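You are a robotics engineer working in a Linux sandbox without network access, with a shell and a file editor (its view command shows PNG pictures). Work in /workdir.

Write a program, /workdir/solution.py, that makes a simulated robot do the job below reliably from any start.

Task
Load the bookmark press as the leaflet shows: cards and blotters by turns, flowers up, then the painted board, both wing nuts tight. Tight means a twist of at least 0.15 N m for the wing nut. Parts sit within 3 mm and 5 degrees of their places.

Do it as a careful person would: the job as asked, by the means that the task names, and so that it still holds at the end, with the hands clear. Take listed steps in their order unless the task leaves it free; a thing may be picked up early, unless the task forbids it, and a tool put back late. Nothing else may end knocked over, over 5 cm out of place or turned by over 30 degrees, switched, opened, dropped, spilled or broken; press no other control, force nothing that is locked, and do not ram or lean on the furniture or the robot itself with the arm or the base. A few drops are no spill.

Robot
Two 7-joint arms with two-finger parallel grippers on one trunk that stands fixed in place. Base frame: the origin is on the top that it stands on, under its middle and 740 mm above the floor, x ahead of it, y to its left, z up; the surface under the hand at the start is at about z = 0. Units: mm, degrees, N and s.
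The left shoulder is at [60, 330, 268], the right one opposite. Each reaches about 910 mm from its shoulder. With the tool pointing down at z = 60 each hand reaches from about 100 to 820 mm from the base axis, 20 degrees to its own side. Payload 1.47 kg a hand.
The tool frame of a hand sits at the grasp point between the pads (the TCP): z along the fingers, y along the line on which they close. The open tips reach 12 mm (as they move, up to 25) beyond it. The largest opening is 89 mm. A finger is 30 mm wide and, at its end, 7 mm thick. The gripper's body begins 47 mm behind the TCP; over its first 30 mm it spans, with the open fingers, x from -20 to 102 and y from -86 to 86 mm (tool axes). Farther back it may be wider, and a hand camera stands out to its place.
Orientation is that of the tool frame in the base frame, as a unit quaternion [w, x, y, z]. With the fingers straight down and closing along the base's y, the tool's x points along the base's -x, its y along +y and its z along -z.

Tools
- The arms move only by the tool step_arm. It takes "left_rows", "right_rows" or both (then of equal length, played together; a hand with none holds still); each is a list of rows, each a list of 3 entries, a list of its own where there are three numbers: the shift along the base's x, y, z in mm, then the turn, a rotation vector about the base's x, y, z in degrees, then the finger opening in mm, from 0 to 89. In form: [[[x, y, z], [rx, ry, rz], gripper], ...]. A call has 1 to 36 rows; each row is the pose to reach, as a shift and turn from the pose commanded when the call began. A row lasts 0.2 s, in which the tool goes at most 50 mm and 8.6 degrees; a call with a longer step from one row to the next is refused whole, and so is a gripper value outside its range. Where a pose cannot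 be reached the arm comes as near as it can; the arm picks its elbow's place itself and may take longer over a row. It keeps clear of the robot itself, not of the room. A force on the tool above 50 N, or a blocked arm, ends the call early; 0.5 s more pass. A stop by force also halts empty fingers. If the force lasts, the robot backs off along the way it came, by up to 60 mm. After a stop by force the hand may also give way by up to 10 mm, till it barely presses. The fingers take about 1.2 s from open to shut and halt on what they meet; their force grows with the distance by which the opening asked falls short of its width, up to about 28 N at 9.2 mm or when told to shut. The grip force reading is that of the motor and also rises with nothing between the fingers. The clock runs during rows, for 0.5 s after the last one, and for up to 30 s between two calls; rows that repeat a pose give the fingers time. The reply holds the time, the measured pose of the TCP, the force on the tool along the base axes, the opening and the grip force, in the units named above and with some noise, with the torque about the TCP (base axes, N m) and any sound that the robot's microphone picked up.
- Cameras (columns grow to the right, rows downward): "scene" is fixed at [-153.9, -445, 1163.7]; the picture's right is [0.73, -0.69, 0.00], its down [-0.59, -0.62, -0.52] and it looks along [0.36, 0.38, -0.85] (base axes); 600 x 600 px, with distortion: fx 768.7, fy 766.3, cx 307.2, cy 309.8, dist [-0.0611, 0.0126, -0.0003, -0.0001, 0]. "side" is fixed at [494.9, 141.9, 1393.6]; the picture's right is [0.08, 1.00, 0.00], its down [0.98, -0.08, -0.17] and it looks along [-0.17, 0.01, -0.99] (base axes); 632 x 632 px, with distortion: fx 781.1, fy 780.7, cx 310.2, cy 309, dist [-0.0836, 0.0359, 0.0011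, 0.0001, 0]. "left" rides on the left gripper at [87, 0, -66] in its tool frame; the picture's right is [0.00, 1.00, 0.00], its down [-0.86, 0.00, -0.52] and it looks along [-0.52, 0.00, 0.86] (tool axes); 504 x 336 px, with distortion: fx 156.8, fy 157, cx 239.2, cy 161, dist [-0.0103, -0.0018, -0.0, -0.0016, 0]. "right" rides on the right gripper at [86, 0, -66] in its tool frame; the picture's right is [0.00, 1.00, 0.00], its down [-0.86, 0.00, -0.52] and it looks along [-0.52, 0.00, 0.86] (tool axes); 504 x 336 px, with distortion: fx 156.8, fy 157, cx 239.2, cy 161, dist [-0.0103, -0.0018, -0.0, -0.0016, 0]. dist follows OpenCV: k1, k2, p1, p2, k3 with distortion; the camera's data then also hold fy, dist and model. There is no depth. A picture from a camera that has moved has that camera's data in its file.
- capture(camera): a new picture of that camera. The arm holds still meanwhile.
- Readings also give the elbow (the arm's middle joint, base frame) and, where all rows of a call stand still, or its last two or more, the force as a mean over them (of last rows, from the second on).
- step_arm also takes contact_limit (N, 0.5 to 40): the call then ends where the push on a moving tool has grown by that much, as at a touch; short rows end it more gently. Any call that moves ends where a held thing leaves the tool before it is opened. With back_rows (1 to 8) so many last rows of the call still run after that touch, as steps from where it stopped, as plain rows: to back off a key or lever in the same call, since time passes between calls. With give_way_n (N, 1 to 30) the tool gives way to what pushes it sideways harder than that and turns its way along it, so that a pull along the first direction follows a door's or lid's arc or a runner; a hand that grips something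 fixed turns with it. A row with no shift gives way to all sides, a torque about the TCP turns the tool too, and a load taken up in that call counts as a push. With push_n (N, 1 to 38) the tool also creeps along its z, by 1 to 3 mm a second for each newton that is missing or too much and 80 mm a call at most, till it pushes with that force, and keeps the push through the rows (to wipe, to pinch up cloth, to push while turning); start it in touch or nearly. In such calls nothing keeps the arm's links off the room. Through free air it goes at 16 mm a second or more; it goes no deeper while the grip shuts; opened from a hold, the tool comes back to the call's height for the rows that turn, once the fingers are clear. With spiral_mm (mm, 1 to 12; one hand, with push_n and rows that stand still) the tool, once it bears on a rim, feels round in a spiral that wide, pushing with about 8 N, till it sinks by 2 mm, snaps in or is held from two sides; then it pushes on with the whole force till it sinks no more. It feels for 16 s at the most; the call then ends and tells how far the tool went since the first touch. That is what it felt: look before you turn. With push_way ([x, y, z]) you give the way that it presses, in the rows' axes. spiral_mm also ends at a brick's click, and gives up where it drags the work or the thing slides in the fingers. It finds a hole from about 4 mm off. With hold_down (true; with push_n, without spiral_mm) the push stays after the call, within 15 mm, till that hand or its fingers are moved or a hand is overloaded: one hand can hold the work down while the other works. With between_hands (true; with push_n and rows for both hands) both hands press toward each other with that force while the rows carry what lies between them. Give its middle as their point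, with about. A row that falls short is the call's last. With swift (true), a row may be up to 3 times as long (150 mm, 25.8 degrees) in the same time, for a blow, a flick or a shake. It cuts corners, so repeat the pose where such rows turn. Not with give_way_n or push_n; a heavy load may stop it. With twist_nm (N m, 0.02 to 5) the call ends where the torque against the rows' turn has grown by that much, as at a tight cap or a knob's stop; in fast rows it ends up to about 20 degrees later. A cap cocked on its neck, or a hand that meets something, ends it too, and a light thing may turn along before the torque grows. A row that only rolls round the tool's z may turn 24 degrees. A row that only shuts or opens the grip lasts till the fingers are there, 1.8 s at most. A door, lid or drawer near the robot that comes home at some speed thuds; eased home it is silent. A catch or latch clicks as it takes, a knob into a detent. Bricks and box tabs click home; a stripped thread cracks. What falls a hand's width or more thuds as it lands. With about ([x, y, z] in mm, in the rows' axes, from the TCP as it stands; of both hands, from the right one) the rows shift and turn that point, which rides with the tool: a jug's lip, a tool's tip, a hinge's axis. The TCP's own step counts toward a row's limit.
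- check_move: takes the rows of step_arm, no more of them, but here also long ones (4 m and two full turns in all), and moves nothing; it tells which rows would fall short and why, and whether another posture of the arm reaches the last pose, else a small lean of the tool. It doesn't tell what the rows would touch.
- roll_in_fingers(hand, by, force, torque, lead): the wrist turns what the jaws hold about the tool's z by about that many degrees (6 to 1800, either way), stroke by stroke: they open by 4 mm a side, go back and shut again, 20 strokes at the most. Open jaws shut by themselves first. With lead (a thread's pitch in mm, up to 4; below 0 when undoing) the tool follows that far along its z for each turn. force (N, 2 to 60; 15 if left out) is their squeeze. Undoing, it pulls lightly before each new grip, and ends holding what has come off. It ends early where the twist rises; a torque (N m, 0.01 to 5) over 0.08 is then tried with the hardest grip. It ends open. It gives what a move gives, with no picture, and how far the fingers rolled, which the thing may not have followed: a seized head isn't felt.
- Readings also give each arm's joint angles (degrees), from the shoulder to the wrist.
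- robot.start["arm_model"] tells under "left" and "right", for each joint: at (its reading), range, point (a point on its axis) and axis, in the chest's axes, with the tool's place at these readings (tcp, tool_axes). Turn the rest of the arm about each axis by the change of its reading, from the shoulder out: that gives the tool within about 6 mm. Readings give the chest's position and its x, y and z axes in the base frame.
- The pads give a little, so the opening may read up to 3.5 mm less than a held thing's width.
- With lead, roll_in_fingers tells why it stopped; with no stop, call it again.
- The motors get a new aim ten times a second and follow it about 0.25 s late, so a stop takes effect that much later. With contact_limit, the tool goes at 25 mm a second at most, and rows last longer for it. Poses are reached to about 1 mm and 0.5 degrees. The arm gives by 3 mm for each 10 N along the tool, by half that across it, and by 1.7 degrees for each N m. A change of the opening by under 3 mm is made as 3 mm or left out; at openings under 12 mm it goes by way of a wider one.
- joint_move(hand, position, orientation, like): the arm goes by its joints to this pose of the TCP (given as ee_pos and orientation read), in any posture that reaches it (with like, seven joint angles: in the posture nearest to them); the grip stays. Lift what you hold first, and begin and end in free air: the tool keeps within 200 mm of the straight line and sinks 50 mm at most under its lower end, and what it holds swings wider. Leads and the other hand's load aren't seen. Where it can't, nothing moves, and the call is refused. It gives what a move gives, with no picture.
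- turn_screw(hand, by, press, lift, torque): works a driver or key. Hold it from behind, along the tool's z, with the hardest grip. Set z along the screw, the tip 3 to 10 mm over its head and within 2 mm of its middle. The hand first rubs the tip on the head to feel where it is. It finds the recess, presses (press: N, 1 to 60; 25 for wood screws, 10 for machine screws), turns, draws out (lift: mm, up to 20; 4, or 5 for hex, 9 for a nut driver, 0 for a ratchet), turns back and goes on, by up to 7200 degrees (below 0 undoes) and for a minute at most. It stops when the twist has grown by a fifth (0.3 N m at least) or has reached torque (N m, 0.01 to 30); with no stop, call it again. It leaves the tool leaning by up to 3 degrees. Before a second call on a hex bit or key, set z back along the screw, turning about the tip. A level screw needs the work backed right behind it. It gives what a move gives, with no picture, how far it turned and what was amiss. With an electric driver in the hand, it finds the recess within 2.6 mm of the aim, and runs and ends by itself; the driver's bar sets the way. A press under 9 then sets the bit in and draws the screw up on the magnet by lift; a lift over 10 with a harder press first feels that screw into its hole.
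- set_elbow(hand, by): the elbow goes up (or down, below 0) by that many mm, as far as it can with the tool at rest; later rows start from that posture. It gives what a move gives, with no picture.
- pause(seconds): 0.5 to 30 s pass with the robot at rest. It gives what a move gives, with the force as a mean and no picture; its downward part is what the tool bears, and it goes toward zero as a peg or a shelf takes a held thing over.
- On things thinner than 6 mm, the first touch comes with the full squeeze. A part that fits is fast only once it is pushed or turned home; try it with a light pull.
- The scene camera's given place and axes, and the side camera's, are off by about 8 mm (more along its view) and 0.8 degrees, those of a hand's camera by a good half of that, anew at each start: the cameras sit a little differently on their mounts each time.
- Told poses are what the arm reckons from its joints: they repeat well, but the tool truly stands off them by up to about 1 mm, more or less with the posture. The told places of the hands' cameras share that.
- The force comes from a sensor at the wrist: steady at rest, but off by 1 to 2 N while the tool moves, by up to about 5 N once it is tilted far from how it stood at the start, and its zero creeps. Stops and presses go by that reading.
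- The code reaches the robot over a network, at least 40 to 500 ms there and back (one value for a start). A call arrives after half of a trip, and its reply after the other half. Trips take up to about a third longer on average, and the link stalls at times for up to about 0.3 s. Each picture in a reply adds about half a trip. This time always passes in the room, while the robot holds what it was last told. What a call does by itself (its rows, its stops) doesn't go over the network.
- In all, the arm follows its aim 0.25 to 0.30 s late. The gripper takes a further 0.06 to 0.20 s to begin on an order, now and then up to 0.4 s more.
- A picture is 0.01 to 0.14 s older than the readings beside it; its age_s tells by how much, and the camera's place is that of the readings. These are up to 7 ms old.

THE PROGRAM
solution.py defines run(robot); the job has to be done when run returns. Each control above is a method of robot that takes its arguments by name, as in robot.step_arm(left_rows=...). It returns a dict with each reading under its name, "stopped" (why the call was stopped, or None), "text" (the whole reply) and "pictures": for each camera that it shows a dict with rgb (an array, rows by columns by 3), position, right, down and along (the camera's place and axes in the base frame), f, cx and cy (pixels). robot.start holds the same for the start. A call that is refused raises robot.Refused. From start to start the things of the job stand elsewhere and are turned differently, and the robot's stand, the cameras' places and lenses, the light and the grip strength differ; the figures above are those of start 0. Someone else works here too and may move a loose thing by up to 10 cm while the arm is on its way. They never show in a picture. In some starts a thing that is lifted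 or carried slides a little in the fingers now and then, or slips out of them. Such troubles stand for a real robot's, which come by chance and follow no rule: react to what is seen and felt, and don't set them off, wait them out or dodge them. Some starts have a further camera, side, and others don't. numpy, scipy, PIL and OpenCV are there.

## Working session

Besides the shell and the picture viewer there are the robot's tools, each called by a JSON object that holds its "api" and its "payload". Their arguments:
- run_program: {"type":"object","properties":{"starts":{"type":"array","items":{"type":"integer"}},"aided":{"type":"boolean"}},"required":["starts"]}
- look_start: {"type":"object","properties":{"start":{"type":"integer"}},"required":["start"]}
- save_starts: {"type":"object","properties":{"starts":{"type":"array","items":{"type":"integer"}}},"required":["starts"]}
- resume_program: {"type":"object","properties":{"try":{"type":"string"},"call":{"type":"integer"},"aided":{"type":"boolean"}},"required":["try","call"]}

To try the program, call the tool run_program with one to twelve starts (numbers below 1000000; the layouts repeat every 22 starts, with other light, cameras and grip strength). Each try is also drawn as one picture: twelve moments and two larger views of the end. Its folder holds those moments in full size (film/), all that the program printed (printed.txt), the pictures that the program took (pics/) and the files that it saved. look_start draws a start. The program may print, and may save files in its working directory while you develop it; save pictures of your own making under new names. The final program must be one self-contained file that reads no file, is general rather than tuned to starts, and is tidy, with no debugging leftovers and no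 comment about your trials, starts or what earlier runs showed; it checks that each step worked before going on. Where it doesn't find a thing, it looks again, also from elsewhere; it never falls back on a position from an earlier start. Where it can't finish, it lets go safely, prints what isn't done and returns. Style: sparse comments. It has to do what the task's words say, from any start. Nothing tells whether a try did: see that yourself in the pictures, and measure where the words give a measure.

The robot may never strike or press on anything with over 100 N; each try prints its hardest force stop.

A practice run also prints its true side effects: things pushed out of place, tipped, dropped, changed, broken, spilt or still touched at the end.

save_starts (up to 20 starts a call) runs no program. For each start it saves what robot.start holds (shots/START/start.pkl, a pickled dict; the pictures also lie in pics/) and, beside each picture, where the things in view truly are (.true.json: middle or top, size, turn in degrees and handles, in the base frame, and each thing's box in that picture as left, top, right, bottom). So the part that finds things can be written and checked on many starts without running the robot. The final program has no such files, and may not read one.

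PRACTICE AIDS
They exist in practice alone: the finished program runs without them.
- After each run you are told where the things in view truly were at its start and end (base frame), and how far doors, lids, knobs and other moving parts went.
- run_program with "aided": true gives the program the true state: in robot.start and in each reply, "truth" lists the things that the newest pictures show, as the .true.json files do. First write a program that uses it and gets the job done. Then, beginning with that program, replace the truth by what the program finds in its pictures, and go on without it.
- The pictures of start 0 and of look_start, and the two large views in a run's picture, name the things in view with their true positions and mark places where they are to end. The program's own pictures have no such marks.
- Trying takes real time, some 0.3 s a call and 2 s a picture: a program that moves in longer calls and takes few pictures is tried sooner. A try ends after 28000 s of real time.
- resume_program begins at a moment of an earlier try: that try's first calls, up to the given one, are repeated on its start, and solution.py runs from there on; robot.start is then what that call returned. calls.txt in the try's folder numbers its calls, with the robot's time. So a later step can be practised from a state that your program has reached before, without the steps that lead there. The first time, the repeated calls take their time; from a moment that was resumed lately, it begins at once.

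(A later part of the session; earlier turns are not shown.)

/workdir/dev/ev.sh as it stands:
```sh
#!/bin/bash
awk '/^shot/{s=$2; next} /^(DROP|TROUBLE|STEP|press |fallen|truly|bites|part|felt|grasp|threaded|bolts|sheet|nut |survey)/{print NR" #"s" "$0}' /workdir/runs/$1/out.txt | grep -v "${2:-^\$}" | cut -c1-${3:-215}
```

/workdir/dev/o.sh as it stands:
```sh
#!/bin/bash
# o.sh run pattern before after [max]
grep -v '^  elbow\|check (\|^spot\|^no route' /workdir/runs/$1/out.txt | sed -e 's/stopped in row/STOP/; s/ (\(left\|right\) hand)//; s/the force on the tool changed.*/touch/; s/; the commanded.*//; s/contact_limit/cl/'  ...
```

{"api": "run_program", "payload": {"starts": [110,111,113,115,118,119,120,123,125,129,130,131]}}

```text
start 110: the program ran to its end; ended at 1257 s after 717 calls; force stops 0; side effects: none; picture: runs/032_start110/film.png
truly, at the start (base frame, mm): press base middle [313.0, 151.0, 25.0], turned -97.0 degrees; corrugated card middle [217.0, 442.0, 20.0], turned -90.0 degrees; daisy blotter middle [294.0, -108.0, 19.0], turned -90.0 degrees; corrugated card middle [303.0, 442.0, 20.0], turned -90.0 degrees; fern blotter middle [380.0, -108.0, 20.0], turned -90.0 degrees; corrugated card middle [389.0, 442.0, 20.0], turned -90.0 degrees; painted board middle [440.0, -132.0, 25.0], turned 71.0 degrees; wing nut middle [147.0, 35.0, 5.0], turned 45.0 degrees; wing nut middle [217.0, -220.0, 12.0], turned -166.0 degrees; bookmark press leaflet middle [624.0, 150.0, 133.0], turned -90.0 degrees; blotter tray middle [356.0, -108.0, 9.0], turned -90.0 degrees
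truly, at the end (base frame, mm): press base middle [304.0, 150.0, 25.0], turned -89.0 degrees; corrugated card middle [304.0, 150.0, 29.0], turned 91.0 degrees; daisy blotter middle [304.0, 150.0, 19.0], turned -89.0 degrees; corrugated card middle [305.0, 150.0, 22.0], turned -89.0 degrees; fern blotter middle [304.0, 151.0, 26.0], turned -89.0 degrees; corrugated card middle [305.0, 151.0, 16.0], turned -89.0 degrees; painted board middle [304.0, 150.0, 37.0], turned -90.0 degrees; wing nut middle [305.0, 68.0, 52.0], turned 167.0 degrees; wing nut middle [303.0, 232.0, 52.0], turned -76.0 degrees; card tray middle [303.0, 442.0, 9.0], turned -90.0 degrees
The press is loaded and both wing nuts are tight.

start 111: the program ran to its end; ended at 1694 s after 1113 calls; force stops 0; side effects: none; picture: runs/032_start111/film.png
truly, at the start (base frame, mm): press base middle [350.0, 131.0, 25.0], turned -116.0 degrees; corrugated card middle [222.0, 461.0, 20.0], turned -102.0 degrees; daisy blotter middle [293.0, -130.0, 19.0], turned -90.0 degrees; corrugated card middle [306.0, 442.0, 20.0], turned -102.0 degrees; fern blotter middle [379.0, -130.0, 19.0], turned -90.0 degrees; corrugated card middle [390.0, 423.0, 20.0], turned -102.0 degrees; painted board middle [481.0, -165.0, 25.0], turned -34.0 degrees; wing nut middle [196.0, 147.0, 5.0], turned -19.0 degrees; wing nut middle [145.0, -154.0, 5.0], turned 147.0 degrees; blotter tray middle [355.0, -130.0, 9.0], turned -90.0 degrees; bookmark press leaflet middle [624.0, 148.0, 133.0], turned -90.0 degrees
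truly, at the end (base frame, mm): press base middle [349.0, 131.0, 25.0], turned -120.0 degrees; corrugated card middle [350.0, 131.0, 29.0], turned 60.0 degrees; daisy blotter middle [350.0, 132.0, 19.0], turned -120.0 degrees; corrugated card middle [350.0, 132.0, 22.0], turned -120.0 degrees; fern blotter middle [350.0, 132.0, 26.0], turned -120.0 degrees; corrugated card middle [350.0, 132.0, 16.0], turned -120.0 degrees; painted board middle [349.0, 131.0, 37.0], turned 60.0 degrees; wing nut middle [308.0, 60.0, 52.0], turned -21.0 degrees; wing nut middle [390.0, 202.0, 52.0], turned -83.0 degrees; card tray middle [306.0, 441.0, 9.0], turned -103.0 degrees
Looking again: the left hand did not arrive (stopped in row 15 (left hand): the held thing left the tool; the commanded pose is now the measured one).
Looking again: the right hand did not arrive (stopped in row 8 (right hand): the held thing left the tool; the commanded pose is now the measured one).
Looking again: the right hand did not arrive (stopped in row 5 (right hand): the held thing left the tool; the commanded pose is now the measured one).
Looking again: the nut is not where it should be.
The press is loaded and both wing nuts are tight.

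start 113: the program ran to its end; ended at 1427 s after 941 calls; force stops 0; side effects: none; picture: runs/032_start113/film.png
truly, at the start (base frame, mm): press base middle [305.0, 145.0, 25.0], turned -171.0 degrees; corrugated card middle [242.0, 462.0, 20.0], turned -78.0 degrees; daisy blotter middle [211.0, -82.0, 19.0], turned -104.0 degrees; corrugated card middle [326.0, 479.0, 20.0], turned -78.0 degrees; fern blotter middle [295.0, -102.0, 19.0], turned -104.0 degrees; corrugated card middle [410.0, 497.0, 20.0], turned -78.0 degrees; painted board middle [442.0, -166.0, 19.0], turned -15.0 degrees; wing nut middle [145.0, -27.0, 12.0], turned -121.0 degrees; wing nut middle [140.0, -133.0, 11.0], turned 90.0 degrees; bookmark press leaflet middle [631.0, 132.0, 133.0], turned -90.0 degrees; blotter tray middle [272.0, -96.0, 9.0], turned -104.0 degrees; card tray middle [326.0, 479.0, 9.0], turned -78.0 degrees
truly, at the end (base frame, mm): press base middle [302.0, 166.0, 25.0], turned -162.0 degrees; corrugated card middle [303.0, 166.0, 29.0], turned -163.0 degrees; daisy blotter middle [302.0, 166.0, 19.0], turned -163.0 degrees; corrugated card middle [303.0, 166.0, 22.0], turned -163.0 degrees; fern blotter middle [303.0, 166.0, 26.0], turned 17.0 degrees; corrugated card middle [302.0, 166.0, 16.0], turned -162.0 degrees; painted board middle [303.0, 166.0, 37.0], turned 17.0 degrees; wing nut middle [224.0, 141.0, 52.0], turned 109.0 degrees; wing nut middle [380.0, 190.0, 52.0], turned 92.0 degrees; card tray middle [326.0, 479.0, 9.0], turned -78.0 degrees
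Looking again: the fern is not where it was.
Looking again: no wing nut is to be seen.
The press is loaded and both wing nuts are tight.

start 115: the program ran to its end; ended at 1457 s after 1031 calls; force stops 0; side effects: none; picture: runs/032_start115/film.png
truly, at the start (base frame, mm): press base middle [72.0, 130.0, 25.0], turned 1.0 degrees; corrugated card middle [210.0, 468.0, 20.0], turned -95.0 degrees; daisy blotter middle [243.0, -80.0, 19.0], turned -90.0 degrees; corrugated card middle [296.0, 461.0, 20.0], turned -95.0 degrees; fern blotter middle [329.0, -80.0, 19.0], turned -90.0 degrees; corrugated card middle [381.0, 454.0, 20.0], turned -95.0 degrees; painted board middle [416.0, -134.0, 25.0], turned 162.0 degrees; wing nut middle [200.0, 61.0, 9.0], turned -16.0 degrees; wing nut middle [37.0, -142.0, 5.0], turned -144.0 degrees; bookmark press leaflet middle [574.0, 200.0, 133.0], turned -90.0 degrees; blotter tray middle [305.0, -80.0, 9.0], turned -90.0 degrees
truly, at the end (base frame, mm): press base middle [280.0, 108.0, 25.0], turned -48.0 degrees; corrugated card middle [281.0, 108.0, 29.0], turned 131.0 degrees; daisy blotter middle [280.0, 108.0, 19.0], turned 132.0 degrees; corrugated card middle [280.0, 108.0, 22.0], turned 132.0 degrees; fern blotter middle [280.0, 108.0, 26.0], turned 132.0 degrees; corrugated card middle [280.0, 108.0, 16.0], turned 132.0 degrees; painted board middle [281.0, 108.0, 37.0], turned 131.0 degrees; wing nut middle [226.0, 169.0, 52.0], turned 120.0 degrees; wing nut middle [335.0, 47.0, 52.0], turned -145.0 degrees; card tray middle [296.0, 461.0, 9.0], turned -95.0 degrees
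Looking again: row 1 steps farther than a row can; nothing moved.
The press is loaded and both wing nuts are tight.

start 118: the program ran to its end; ended at 1548 s after 1035 calls; force stops 0; side effects: none; picture: runs/032_start118/film.png
truly, at the start (base frame, mm): press base middle [231.0, 222.0, 25.0], turned 94.0 degrees; corrugated card middle [231.0, 544.0, 20.0], turned -102.0 degrees; daisy blotter middle [293.0, -80.0, 19.0], turned -90.0 degrees; corrugated card middle [315.0, 526.0, 20.0], turned -102.0 degrees; fern blotter middle [379.0, -80.0, 19.0], turned -90.0 degrees; corrugated card middle [399.0, 508.0, 20.0], turned -102.0 degrees; painted board middle [467.0, -106.0, 24.0], turned 81.0 degrees; wing nut middle [186.0, 31.0, 8.0], turned 33.0 degrees; wing nut middle [169.0, -71.0, 5.0], turned 103.0 degrees; bookmark press leaflet middle [624.0, 200.0, 133.0], turned -90.0 degrees; blotter tray middle [355.0, -80.0, 9.0], turned -90.0 degrees; card tray middle [315.0, 526.0, 9.0], turned -102.0 degrees
truly, at the end (base frame, mm): press base middle [265.0, 223.0, 25.0], turned 94.0 degrees; corrugated card middle [265.0, 224.0, 29.0], turned 94.0 degrees; daisy blotter middle [265.0, 224.0, 19.0], turned -86.0 degrees; corrugated card middle [265.0, 224.0, 22.0], turned -86.0 degrees; fern blotter middle [266.0, 224.0, 26.0], turned -86.0 degrees; corrugated card middle [265.0, 224.0, 16.0], turned -86.0 degrees; painted board middle [265.0, 224.0, 37.0], turned -86.0 degrees; wing nut middle [260.0, 305.0, 52.0], turned 31.0 degrees; wing nut middle [270.0, 141.0, 52.0], turned 116.0 degrees; card tray middle [315.0, 526.0, 9.0], turned -102.0 degrees
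Looking again: the right hand did not arrive (stopped in row 7 (right hand): the held thing left the tool; the commanded pose is now the measured one).
Looking again: the left hand did not arrive (stopped in row 7 (left hand): the held thing left the tool; the commanded pose is now the measured one).
Looking again: the right hand did not arrive (stopped in row 15 (right hand): the held thing left the tool; the commanded pose is now the measured one).
The press is loaded and both wing nuts are tight.

start 119: the program ran to its end; ended at 1711 s after 1141 calls; force stops 0; side effects: none; picture: runs/032_start119/film.png
truly, at the start (base frame, mm): press base middle [175.0, -132.0, 25.0], turned 6.0 degrees; corrugated card middle [201.0, 100.0, 20.0], turned -77.0 degrees; daisy blotter middle [293.0, -330.0, 19.0], turned -90.0 degrees; corrugated card middle [285.0, 119.0, 20.0], turned -77.0 degrees; fern blotter middle [379.0, -330.0, 19.0], turned -90.0 degrees; corrugated card middle [369.0, 138.0, 20.0], turned -77.0 degrees; painted board middle [435.0, -441.0, 20.0], turned -104.0 degrees; wing nut middle [153.0, -267.0, 5.0], turned 110.0 degrees; wing nut middle [178.0, -521.0, 5.0], turned 131.0 degrees; bookmark press leaflet middle [624.0, -50.0, 133.0], turned -90.0 degrees; blotter tray middle [355.0, -330.0, 9.0], turned -90.0 degrees; card tray middle [285.0, 119.0, 9.0], turned -77.0 degrees
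truly, at the end (base frame, mm): press base middle [141.0, -115.0, 25.0], turned 2.0 degrees; corrugated card middle [141.0, -116.0, 16.0], turned 2.0 degrees; daisy blotter middle [141.0, -115.0, 19.0], turned 2.0 degrees; corrugated card middle [142.0, -116.0, 22.0], turned -178.0 degrees; fern blotter middle [142.0, -116.0, 26.0], turned 2.0 degrees; corrugated card middle [142.0, -115.0, 29.0], turned 2.0 degrees; painted board middle [142.0, -116.0, 37.0], turned 2.0 degrees; wing nut middle [59.0, -119.0, 52.0], turned -35.0 degrees; wing nut middle [223.0, -112.0, 52.0], turned -70.0 degrees; blotter tray middle [355.0, -330.0, 9.0], turned -90.0 degrees
Looking again: the right hand did not arrive (stopped in row 3 (right hand): the held thing left the tool; the commanded pose is now the measured one).
Looking again: the left hand did not arrive (stopped in row 8 (left hand): the held thing left the tool; the commanded pose is now the measured one).
Looking again: the stack is not as high as it should be.
Looking again: the stack is not as high as it should be.
The press is loaded and both wing nuts are tight.

start 120: the program ran to its end; ended at 1058 s after 704 calls; force stops 0; side effects: none; picture: runs/032_start120/film.png
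truly, at the start (base frame, mm): press base middle [209.0, 113.0, 25.0], turned 24.0 degrees; corrugated card middle [217.0, 453.0, 20.0], turned -87.0 degrees; daisy blotter middle [293.0, -130.0, 19.0], turned -90.0 degrees; corrugated card middle [303.0, 457.0, 20.0], turned -87.0 degrees; fern blotter middle [379.0, -131.0, 25.0], turned -90.0 degrees; corrugated card middle [389.0, 461.0, 20.0], turned -87.0 degrees; painted board middle [425.0, -216.0, 22.0], turned 22.0 degrees; wing nut middle [216.0, -93.0, 12.0], turned -92.0 degrees; wing nut middle [83.0, -182.0, 5.0], turned -124.0 degrees; bookmark press leaflet middle [624.0, 150.0, 133.0], turned -90.0 degrees; blotter tray middle [355.0, -130.0, 9.0], turned -90.0 degrees
truly, at the end (base frame, mm): press base middle [205.0, 123.0, 25.0], turned 31.0 degrees; corrugated card middle [206.0, 123.0, 29.0], turned -148.0 degrees; daisy blotter middle [206.0, 123.0, 19.0], turned 32.0 degrees; corrugated card middle [206.0, 123.0, 22.0], turned -148.0 degrees; fern blotter middle [206.0, 123.0, 26.0], turned 32.0 degrees; corrugated card middle [206.0, 123.0, 16.0], turned -148.0 degrees; painted board middle [207.0, 123.0, 37.0], turned 31.0 degrees; wing nut middle [135.0, 80.0, 52.0], turned -70.0 degrees; wing nut middle [275.0, 165.0, 52.0], turned 95.0 degrees; card tray middle [303.0, 457.0, 9.0], turned -87.0 degrees
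The press is loaded and both wing nuts are tight.

start 123: the program ran to its end; ended at 1453 s after 840 calls; force stops 0; side effects: none; picture: runs/032_start123/film.png
truly, at the start (base frame, mm): press base middle [229.0, -92.0, 25.0], turned 41.0 degrees; corrugated card middle [200.0, 171.0, 20.0], turned -88.0 degrees; daisy blotter middle [293.0, -430.0, 19.0], turned -90.0 degrees; corrugated card middle [286.0, 173.0, 20.0], turned -88.0 degrees; fern blotter middle [379.0, -430.0, 19.0], turned -90.0 degrees; corrugated card middle [372.0, 176.0, 20.0], turned -88.0 degrees; painted board middle [417.0, -411.0, 26.0], turned 69.0 degrees; wing nut middle [220.0, -314.0, 12.0], turned 162.0 degrees; wing nut middle [123.0, -604.0, 5.0], turned 106.0 degrees; bookmark press leaflet middle [614.0, -46.0, 133.0], turned -91.0 degrees; blotter tray middle [355.0, -430.0, 9.0], turned -90.0 degrees; card tray middle [286.0, 173.0, 9.0], turned -88.0 degrees
truly, at the end (base frame, mm): press base middle [231.0, -91.0, 25.0], turned 39.0 degrees; corrugated card middle [231.0, -91.0, 29.0], turned -141.0 degrees; daisy blotter middle [231.0, -91.0, 19.0], turned 39.0 degrees; corrugated card middle [231.0, -91.0, 22.0], turned -141.0 degrees; fern blotter middle [231.0, -91.0, 26.0], turned 39.0 degrees; corrugated card middle [231.0, -91.0, 16.0], turned -141.0 degrees; painted board middle [231.0, -91.0, 37.0], turned -141.0 degrees; wing nut middle [294.0, -39.0, 52.0], turned -82.0 degrees; wing nut middle [167.0, -143.0, 52.0], turned -48.0 degrees; blotter tray middle [363.0, -438.0, 9.0], turned -90.0 degrees
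Looking again: the right hand did not arrive (stopped in row 1 (right hand): the held thing left the tool; the commanded pose is now the measured one).
The press is loaded and both wing nuts are tight.

start 125: the program ran to its end; ended at 1155 s after 712 calls; force stops 0; side effects: none; picture: runs/032_start125/film.png
truly, at the start (base frame, mm): press base middle [388.0, -115.0, 25.0], turned -149.0 degrees; corrugated card middle [196.0, 136.0, 20.0], turned -95.0 degrees; daisy blotter middle [293.0, -430.0, 19.0], turned -90.0 degrees; corrugated card middle [282.0, 128.0, 20.0], turned -95.0 degrees; fern blotter middle [379.0, -430.0, 19.0], turned -90.0 degrees; corrugated card middle [367.0, 120.0, 20.0], turned -95.0 degrees; painted board middle [406.0, -452.0, 26.0], turned 102.0 degrees; wing nut middle [153.0, -346.0, 5.0], turned 10.0 degrees; wing nut middle [363.0, -634.0, 5.0], turned 23.0 degrees; bookmark press leaflet middle [625.0, -166.0, 133.0], turned -91.0 degrees; card tray middle [282.0, 128.0, 9.0], turned -95.0 degrees; blotter tray middle [355.0, -430.0, 9.0], turned -90.0 degrees
truly, at the end (base frame, mm): press base middle [396.0, -124.0, 25.0], turned -144.0 degrees; corrugated card middle [397.0, -124.0, 22.0], turned -144.0 degrees; daisy blotter middle [397.0, -124.0, 19.0], turned 36.0 degrees; corrugated card middle [397.0, -124.0, 29.0], turned -144.0 degrees; fern blotter middle [397.0, -124.0, 26.0], turned 37.0 degrees; corrugated card middle [397.0, -124.0, 16.0], turned -144.0 degrees; painted board middle [397.0, -123.0, 37.0], turned -144.0 degrees; wing nut middle [330.0, -173.0, 52.0], turned -93.0 degrees; wing nut middle [462.0, -75.0, 52.0], turned -101.0 degrees; blotter tray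 middle [355.0, -430.0, 9.0], turned -90.0 degrees
The press is loaded and both wing nuts are tight.

start 129: the program ran to its end; ended at 2053 s after 1417 calls; force stops 0; side effects: none; picture: runs/032_start129/film.png
truly, at the start (base frame, mm): press base middle [373.0, 144.0, 25.0], turned 126.0 degrees; corrugated card middle [204.0, 472.0, 20.0], turned -90.0 degrees; daisy blotter middle [233.0, -141.0, 19.0], turned -91.0 degrees; corrugated card middle [290.0, 473.0, 20.0], turned -90.0 degrees; fern blotter middle [318.0, -147.0, 25.0], turned -91.0 degrees; corrugated card middle [376.0, 473.0, 20.0], turned -90.0 degrees; painted board middle [339.0, -211.0, 25.0], turned -140.0 degrees; wing nut middle [179.0, 61.0, 5.0], turned -167.0 degrees; wing nut middle [35.0, -111.0, 5.0], turned 131.0 degrees; bookmark press leaflet middle [581.0, 161.0, 133.0], turned -91.0 degrees; blotter tray middle [295.0, -146.0, 9.0], turned -92.0 degrees
truly, at the end (base frame, mm): press base middle [380.0, 150.0, 25.0], turned 132.0 degrees; corrugated card middle [380.0, 151.0, 29.0], turned 132.0 degrees; daisy blotter middle [380.0, 150.0, 19.0], turned -48.0 degrees; corrugated card middle [379.0, 151.0, 22.0], turned 132.0 degrees; fern blotter middle [379.0, 151.0, 26.0], turned -48.0 degrees; corrugated card middle [380.0, 151.0, 16.0], turned 131.0 degrees; painted board middle [380.0, 151.0, 37.0], turned -48.0 degrees; wing nut middle [435.0, 89.0, 52.0], turned 16.0 degrees; wing nut middle [326.0, 212.0, 52.0], turned -165.0 degrees; card tray middle [290.0, 473.0, 9.0], turned -90.0 degrees
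Looking again: the right hand did not arrive (stopped in row 5 (right hand): the held thing left the tool; the commanded pose is now the measured one).
Looking again: the left hand did not arrive (stopped in row 19 (left hand): the held thing left the tool; the commanded pose is now the measured one).
Looking again: the right hand did not arrive (stopped in row 5 (right hand): the held thing left the tool; the commanded pose is now the measured one).
Looking again: the right hand did not arrive (out of reach).
Looking again: the right hand did not arrive (stopped in row 10 (right hand): the held thing left the tool; the commanded pose is now the measured one).
Looking again: the left hand did not arrive (stopped in row 7 (left hand): the held thing left the tool; the commanded pose is now the measured one).
The press is loaded and both wing nuts are tight.

start 130: the program ran to its end; ended at 1441 s after 966 calls; force stops 0; side effects: none; picture: runs/032_start130/film.png
truly, at the start (base frame, mm): press base middle [289.0, 62.0, 25.0], turned 15.0 degrees; corrugated card middle [223.0, 298.0, 20.0], turned -87.0 degrees; daisy blotter middle [293.0, -230.0, 19.0], turned -90.0 degrees; corrugated card middle [309.0, 302.0, 20.0], turned -87.0 degrees; fern blotter middle [379.0, -230.0, 19.0], turned -90.0 degrees; corrugated card middle [395.0, 306.0, 20.0], turned -87.0 degrees; painted board middle [427.0, -243.0, 26.0], turned 77.0 degrees; wing nut middle [36.0, -84.0, 5.0], turned -103.0 degrees; wing nut middle [123.0, -255.0, 5.0], turned 8.0 degrees; bookmark press leaflet middle [627.0, 62.0, 133.0], turned -91.0 degrees; blotter tray middle [355.0, -230.0, 9.0], turned -90.0 degrees
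truly, at the end (base frame, mm): press base middle [287.0, 72.0, 25.0], turned 9.0 degrees; corrugated card middle [286.0, 72.0, 16.0], turned -171.0 degrees; daisy blotter middle [287.0, 72.0, 19.0], turned -170.0 degrees; corrugated card middle [287.0, 72.0, 22.0], turned -171.0 degrees; fern blotter middle [287.0, 72.0, 26.0], turned 10.0 degrees; corrugated card middle [287.0, 72.0, 29.0], turned -171.0 degrees; painted board middle [287.0, 72.0, 37.0], turned -171.0 degrees; wing nut middle [368.0, 85.0, 52.0], turned -70.0 degrees; wing nut middle [206.0, 59.0, 52.0], turned -60.0 degrees; blotter tray middle [355.0, -230.0, 9.0], turned -90.0 degrees; card tray middle [309.0, 302.0, 9.0], turned -87.0 degrees
Looking again: the card does not go over the bolts.
The press is loaded and both wing nuts are tight.

start 131: the program ran to its end; ended at 1346 s after 764 calls; force stops 1, the hardest at 54 N; side effects: none; picture: runs/032_start131/film.png
truly, at the start (base frame, mm): press base middle [374.0, 243.0, 25.0], turned -144.0 degrees; corrugated card middle [225.0, 478.0, 20.0], turned -91.0 degrees; daisy blotter middle [293.0, -130.0, 19.0], turned -90.0 degrees; corrugated card middle [311.0, 477.0, 20.0], turned -91.0 degrees; fern blotter middle [379.0, -130.0, 22.0], turned -89.0 degrees; corrugated card middle [397.0, 475.0, 20.0], turned -91.0 degrees; painted board middle [441.0, -43.0, 23.0], turned 64.0 degrees; wing nut middle [360.0, 100.0, 5.0], turned 47.0 degrees; wing nut middle [108.0, -147.0, 5.0], turned 71.0 degrees; blotter tray middle [355.0, -130.0, 9.0], turned -90.0 degrees; bookmark press leaflet middle [627.0, 172.0, 133.0], turned -90.0 degrees; card tray middle [311.0, 477.0, 9.0], turned -91.0 degrees
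truly, at the end (base frame, mm): press base middle [376.0, 240.0, 25.0], turned -133.0 degrees; corrugated card middle [374.0, 240.0, 29.0], turned -133.0 degrees; daisy blotter middle [375.0, 240.0, 19.0], turned -134.0 degrees; corrugated card middle [375.0, 240.0, 22.0], turned -134.0 degrees; fern blotter middle [375.0, 239.0, 26.0], turned -133.0 degrees; corrugated card middle [375.0, 240.0, 16.0], turned -134.0 degrees; painted board middle [375.0, 240.0, 37.0], turned -133.0 degrees; wing nut middle [432.0, 300.0, 52.0], turned -135.0 degrees; wing nut middle [319.0, 181.0, 52.0], turned 107.0 degrees; card tray middle [311.0, 477.0, 9.0], turned -91.0 degrees
The press is loaded and both wing nuts are tight.
```

```bash
cd /workdir; cp -r dev/src dev/src_032; for d in runs/032_*; do echo -n "$d: "; awk '/^tighten/{t=t" "sprintf("%.2f",$2)} /^stroke/{s=$2} /^STEP/{if(t!="")printf "[%s |%s] ",s,t; t=""} END{printf "[%s |%s]\n",s,t}' $d/out.txt; done; dev/o.sh 032_start131 'passed its limit' 10 6; echo; dev/o.sh 032_start115 'steps farther' 12 3
```

```text
runs/032_start110: [12 | 0.20 0.22 0.27 0.28] [12 | 0.18 0.21 0.23 0.42]
runs/032_start111: [12 | 0.02 0.02 0.02 0.04 0.04 0.14 0.18 0.22 0.23 0.29] [12 | 0.17 0.17 0.23 0.30]
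runs/032_start113: [12 | 0.23 0.27 0.28] [12 | 0.17 0.19 0.21 0.28 0.30]
runs/032_start115: [12 | 0.12 0.14 0.16 0.21 0.24 0.30] [0 | -0.02 -0.01 0.01 0.01 0.01 -0.01 0.03 0.05 0.05 0.05 -0.01 -0.02 0.00 -0.01 0.02 0.02 0.01 0.00 0.01 -0.01 0.00 0.02 0.04 -0.01 0.03 -0.03 -0.04 -0.05 -0.06 -0.04 -0.02 0.01 -0.06 0.02 0.00 -0.01 -0.06 -0.05 0.05 -0.03 -0.07 -0.01 0.03 -0.08 0.02 -0.02 0.04 0.01 -0.09 0.03 -0.02 0.02 -0.06 0.05 -0.04 -0.03 -0.06 -0.01 -0.03 0.00 -0.04 -0.02 -0.02 -0.02 -0.03 -0.03 0.36]
runs/032_start118: [12 | 0.16 0.22 0.29] [12 | 0.22 0.32]
runs/032_start119: [11 | 0.17 0.21 0.23 0.26] [11 | 0.14 0.20 0.21 0.25 0.29]
runs/032_start120: [12 | 0.22 0.27 0.34] [12 | 0.14 0.22 0.24 0.32]
runs/032_start123: [12 | 0.02 0.01 0.03 0.03 0.03 0.12 0.15 0.19 0.24 0.30] [12 | 0.16 0.21 0.22 0.31]
runs/032_start125: [11 | 0.05 0.10 0.12 0.17 0.25 0.31] [12 | 0.23 0.21 0.27]
runs/032_start129: [12 | 0.11 0.16 0.20 0.23 0.30] [12 | 0.24 0.24 0.31]
runs/032_start130: [11 | 0.10 0.16 0.23 0.30] [11 | 0.13 0.15 0.20 0.21 0.24]
runs/032_start131: [12 | 0.16 0.18 0.24 0.26 0.31] [12 | 0.02 0.27 0.38]
  l 1312.5 [430.3 299. 76.7 -90.08 0. 0.16] 45.9 [1.0, 0.5, -0.2] 0.0   
  l 1314.2 [430.2 298.9 77.9 -90.08 0. 0.16] 3.0 [0.8, 0.5, -0.1] 0.01   
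  l 1318.1 [430.2 299.6 77. 89.84 0.16 -0.49] 3.0 [-0.1, 1.5, 9.2] 0.02 {'push_n': 10, 'twist_nm': 0.08}  
stroke 11 [ 0.21 -0.05 -1.93]  
  l 1319.8 [430.5 299.4 76.9 89.84 0.08 0.24] 45.9 [0.7, 0.6, -0.5] 0.01   
  l 1322.5 [429.9 299.4 76.6 -89.84 -0. 0. ] 45.9 [1.1, 0.3, -0.2] 0.0   
  l 1323.5 [429.9 299.4 77.6 -90.16 -0. 0. ] 45.9 [1.1, 0.9, -0.3] 0.0   
  l 1325.7 [430.1 299.4 77.6 -90.16 0. 0.16] 3.0 [1.4, 0.7, -0.1] 0.01   
  l 1327.5 [ 430.2 299.5 77.5 -117.23 0.14 0.22] 3.0 [0.8, 1.5, -0.2] 0.0 {'push_n': 10, 'twist_nm': 0.08} STOP 5: the torque grew by the amount asked 
stroke 12 [ 0.21 -0.05 -1.93]  
  l 1329.2 [ 429.1 299.8 75.9 -119.48 0.58 0.6 ] 3.3 [-0.7, 0.9, 1.6] 0.02 {'push_n': 34} STOP 5: the force on the tool passed its limit at 54 N (the readings are from after the stop) 
tighten 0.01832816813155176  
  l 1331.6 [ 430. 300.1 75.8 -127.27 0.62 1.33] 3.3 [-6.7, -0.6, 32.1] 0.27 {'push_n': 34}  
tighten 0.2683281681315518  
  l 1333.8 [ 430.5 300.1 75.8 -134.81 0.77 1.44] 3.3 [-5.9, 1.0, 32.8] 0.38 {'push_n': 34}  
tighten 0.3783281681315518  
  l 1336.3 [ 431.6 299.3 75.8 -135.43 0.67 0.77] 3.3 [-1.2, 0.8, 2.4] 0.03 {'push_n': 2}  

  l 1347.7 [209.9 188.5 76.5 135.18 2.11 -0. ] 2.9 [2.4, -1.9, 3.4] -0.04 {'push_n': 34}  ['left hand out of reach, approached as far as the arm can']
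tighten -0.036954732510288066  
  l 1348.5 [209.9 188.6 76.5 135.19 2.15 0.1 ] 2.9 [0.7, -1.8, 6.2] -0.02 {'push_n': 34}  ['left hand out of reach, approached as far as the arm can']
tighten -0.016954732510288065  
  l 1349.3 [209.9 188.7 76.5 135.19 2.15 0.1 ] 2.9 [0.7, -1.6, 6.1] -0.02 {'push_n': 34}  ['left hand out of reach, approached as far as the arm can']
tighten -0.016954732510288065  
  l 1350.1 [209.9 188.8 76.5 135.19 2.15 0.1 ] 2.9 [0.8, -1.4, 6.4] -0.02 {'push_n': 34}  ['left hand out of reach, approached as far as the arm can']
tighten -0.016954732510288065  
  l 1350.9 [210. 188.8 76.5 135.19 2.15 0.1 ] 2.9 [0.7, -1.2, 6.2] -0.03 {'push_n': 34}  ['left hand out of reach, approached as far as the arm can']
tighten -0.026954732510288064  
  l 1352.1 [221.7 173.1 76.5 134.46 1.96 -0.08] 2.9 [1.0, 1.1, 0.6] -0.04 {'push_n': 10, 'twist_nm': 0.08} STOP 4: the torque grew by the amount asked 
stroke 12 [ 0.55 -0.74 -8.45]  
TROUBLE row 1 steps farther than a row can; nothing moved
  l 1353.5 [221.7 173.1 76.4 134.46 2.06 -0.12] 46.0 [1.1, 0.5, 0.0] -0.02   
  l 1354.5 [221.6 173.1 106.4 134.46 2.11 -0.01] 46.0 [1.3, 0.2, 0.0] -0.01   
  l 1357.9 [ 329.7 600.6 330. -134.97 0.21 0.09] 46.0 [1.2, 0.4, 0.1] -0.02   
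```

```bash
cd /workdir && dev/ev.sh 032_start119 'bolts\|survey\|bites' 170 | sed -n 1,75p; dev/o.sh 032_start129 'out of reach' 12 6
```

```text
1 # STEP finding the press and making room for the hands real 0
65 #14 press right 0 [ 175.14 -131.74 14. 5.68 0. 0. ] [ 3.54 -3.75 -16.77 0.25 0.4 -0.79] 
75 #14 press strain 1.0921395094721449
85 #16 sheet [ 175.33 -131.15 13.32 5.68 0.28 -0.27] 
88 #16 grasp [ 4. 0. 9.8 180. -0. 0. ] [0. 0. 0. 0. 0. 0. 0. 0. 0. 0. 0. 0. 0. 0. 0. 0. 0. 0.]
95 #17 TROUBLE the right hand did not arrive (stopped in row 3 (right hand): the held thing left the tool; the commanded pose is now the measured one)
163 #32 press right 0 [ 139.74 -111.68 14. 9.49 0. 0. ] [ 2.83 -2.91 -16.32 -0.36 0.67 -0.56] 
173 #32 press strain 0.5800795334717412
202 #39 press left 0 [ 139.19 -112.1 14. 8.98 0. 0. ] [-0.4 3.37 3.82 0.02 -0.13 -0.19] 
203 #39 STEP taking the painted board off the blotters real 221
213 #41 sheet [ 434.33 -442.17 25.32 76.77 -3.95 0.05] 
216 #41 grasp [-4. 0.01 12.8 0. 0. -0.05] [0. 0. 0. 0. 0. 0. 0. 0. 0. 0. 0. 0. 0. 0. 0. 0. 0. 0.]
231 #43 STEP layer 1 (card) real 251
247 #45 press left 0 [ 139.39 -111.74 14. 8.93 0. 0. ]  
260 #48 sheet [368.03 138.34 22.04 102.49 -0.09 -1.43] 
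263 #48 grasp [ 4. -0.32 12.8 180. -0. -1.43] [0.05 0.04 0.15 0.39 0.44 0.43 0.32 0.05 0.13 0.03 0.03 0.02 0.22 0.27 0.27 0.26 0.05 0.15]
270 #49 TROUBLE the left hand did not arrive (stopped in row 8 (left hand): the held thing left the tool; the commanded pose is now the measured one)
291 #52 press right 0 [ 138.9 -111.38 14. 9.5 0. 0. ]  
292 #52 fallen card [135.27 95.09 25.71 34.54 20.54 1.25] -0.07
293 #52 truly  
345 #63 press right 0 [ 139.12 -110.99 14. 9.41 0. 0. ]  
351 #63 felt 14.4 14.0
374 #65 press left 0 [ 139.35 -111.42 14. 8.8 0. 0. ]  
387 #68 sheet [201.06 100.48 21.53 102.57 -0.02 1.31] 
390 #68 grasp [-4. 0.29 12.8 -0. -0. -1.31] [0.05 0.06 0.07 0.24 0.3 0.33 0.39 0.32 0.35 0.05 0.03 0.14 0.36 0.37 0.37 0.21 0.02 0.04]
404 #71 threaded [0. 0.] 7 False [-0.01 0.34 -7.02 0.07 -0.38 -0.07]  
413 #71 felt 18.2 18.0
415 #71 STEP layer 2 (daisy) real 398
433 #73 press right 1 [ 138.87 -110.88 18. 9.26 0. 0. ]  
446 #76 sheet [ 292.93 -330.79 20.59 90.45 0.11 -1.46] 
449 #76 grasp [-4. -0.35 13.8 0. -0. 1.46] [0.18 0.19 0.16 0.33 0.41 0.37 0.4 0.18 0.24 0.18 0.17 0.24 0.46 0.5 0.52 0.38 0.11 0.13]
463 #79 threaded [0. 0.] 7 False [ 0.1 -0.14 -5.65 -0.1 -0.15 0.01]  
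472 #79 felt 20.7 20.5
474 #79 STEP layer 3 (card) real 441
489 #81 press left 2 [ 138.74 -111.08 20.5 8.82 0. 0. ]  
511 #84 sheet [283.81 119.33 21.53 102.62 -0.2 -2.04] 
514 #84 grasp [ 24. -0.45 12.79 180. -0. -2.04] [0.39 0.5 0.54 0.68 0.73 0.72 0.65 0.54 0.53 0.29 0.17 0.07 0.24 0.26 0.29 0.29 0.01 0.14]
528 #87 threaded [0. 0.] 7 False [-0.61 -0.75 -7. -0.2 -0.22 0.14]  
537 #87 felt 28.5 24.5
539 #87 TROUBLE the stack is not as high as it should be
561 #90 fallen card [ 0.2 0.91 4.01 0.68 -0.01 0.01] 0.69
562 #90 truly  
566 #90 grasp [-4. -0. 13.8 0. -0. 0. ]
588 #93 fallen card [ 0.45 0.41 4.01 0.2 -0. 0.04] 0.67
589 #93 truly  
644 #104 press right 3 [ 139.93 -111.16 24.5 9.08 0. 0. ]  
650 #104 felt 28.9 24.5
656 #104 felt 28.7 20.5
658 #104 TROUBLE the stack is not as high as it should be
677 #107 fallen card [ 0.14 -0.33 4.03 0.21 -0. 0.08] 0.69
678 #107 truly  
686 #107 grasp [-4. -0. 13.6 0. -0. 0. ]
710 #110 fallen card [-69.63 26.21 3.96 -15.93 -6.37 -17.01] 0.64
711 #110 truly  
716 #110 grasp [ 44. -0. 12.8 -180. 0. -0. ]
780 #121 press right 3 [ 141.46 -118.99 24.5 9.02 0. 0. ]  
787 #121 felt 24.7 24.5
798 #121 STEP layer 4 (fern) real 718
813 #123 press right 3 [ 141.53 -118.33 24.5 8.91 0. 0. ]  
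826 #126 sheet [ 376.3 -331.61 20. 92.24 0. -1.41] 
829 #126 grasp [-4. -0.34 13.8 0. -0. 1.41] [0. 0. 0.02 0.26 0.36 0.36 0.31 0.07 0.22 0. 0.03 0.15 0.37 0.49 0.52 0.33 0.11 0.14]
843 #129 threaded [0. 0.] 7 False [ 0.33 0.15 -6.57 0.15 0.25 -0.09]  
852 #129 felt 27.4 27.0
854 #129 STEP layer 5 (card) real 762
867 #131 press right 4 [ 141.15 -118.15 27. 8.89 0. 0. ]  
881 #134 sheet [ 335.89 -553.38 2.5 8.69 0.05 0.42] 
884 #134 grasp [-4. 0. 19.8 0. -0. 0. ] [0. 0. 0. 0. 0. 0. 0. 0. 0. 0. 0. 0. 0. 0. 0. 0. 0. 0.]
900 #137 threaded [0. 0.] 7 False [-0.26 0.39 -6.71 -0. 0.2 -0.23]  
909 #137 felt 30.9 31.0
911 #137 STEP layer 6 (board) real 809
923 #139 press right 5 [ 141.12 -118.53 31. 9.05 0. 0. ]  
936 #142 sheet [ 574.76 -501.98 11.33 62.07 0.01 0.7 ] 
939 #142 grasp [-4. -0. 12.8 -0. -0. 0. ] [0. 0. 0. 0. 0. 0. 0. 0. 0. 0. 0. 0. 0. 0. 0. 0. 0. 0.]
953 #145 threaded [0. 0.] 7 False [ -0.7 0.05 -12.08 -0.08 0.45 -0.09]  
962 #145 felt 43.1 43.0
nut right [235. 120. 7.] [245.24 118.57 8.61 256.27 0. 113. ] [237.2 120.54 5.09] 0.44 0.0 
  r 1153.3 [ 245.6 26.5 74.8 -120. 0.06 -0.1 ] 38.3 [-1.6, -0.2, 0.0] -0.03   
  r 1158.6 [196.6 130.3 62.3 166.18 65.07 -0.1 ] 38.3 [-1.5, 0.2, -0.3] -0.02   
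grasp right [220.04 124.73 25.11 166.27 65. 0. ] 45 0.13 True
  r 1159.6 [196.6 129.8 63.1 165.97 64.97 -0.22] 44.5 [-1.3, -0.3, -0.2] 0.05   
  r 1160.8 [207.9 127.4 45.3 165.95 65.06 -0.24] 44.5 [-1.4, -0.2, 0.2] 0.04   
  r 1162.9 [218.3 125. 28.1 165.95 65.06 -0.24] 44.5 [-1.5, 0.0, -0.3] 0.01 {'cl': 3}  
  r 1164.7 [220.2 124.4 23.9 165.95 65.06 -0.24] 44.5 [-1.4, -0.4, 0.0] 0.08 {'cl': 3}  
  r 1165.9 [220.2 124.5 24.2 166.18 65.07 -0.1 ] 36.0 [-1.4, 0.0, 0.9] 0.05   
  r 1167.5 [199.2 129.6 56.9 166.19 64.97 -0.07] 36.0 [-1.3, -0.5, -0.1] 0.08   
  r 1175.4 [224.7 100.4 105.4 -93.8 35.18 0.07] 36.0 [-1.5, 0.0, -0.3] -0.16   
  r 1179.2 [253. 66.6 104.8 20.39 0.7 0.01] 36.0 [-1.4, -0.2, -0.2] -0.05   
  r 1182.2 [273.3 42.9 105.3 100.64 -23.24 -0.2 ] 36.0 [-1.6, 0.0, -0.1] -0.12   ['right hand out of reach, approached as far as the arm can']
TROUBLE the right hand did not arrive (out of reach)
  r 1183.5 [273.3 43. 105.4 100.48 -23.16 -0.24] 36.0 [-1.6, 0.0, 0.0] -0.13   
  r 1188.9 [268.8 52.2 105.2 -69.44 -11.11 -0.12] 36.0 [-1.7, -0.1, 0.0] 0.0   
  r 1194.0 [264.7 59.6 69.9 135.08 0.15 0.06] 36.0 [-1.8, -0.1, 0.1] -0.03   
  raised [ 13.6 14.7 48.5 133.7 -18.3 37.9 120.7] [265. 60.4 70.3 135.08 0.26 0.02]
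  r 1198.8 [265.2 60.3 44.4 135.08 0.15 0.06] 36.0 [-1.4, -0.2, 0.0] -0.03 {'cl': 3}  
```

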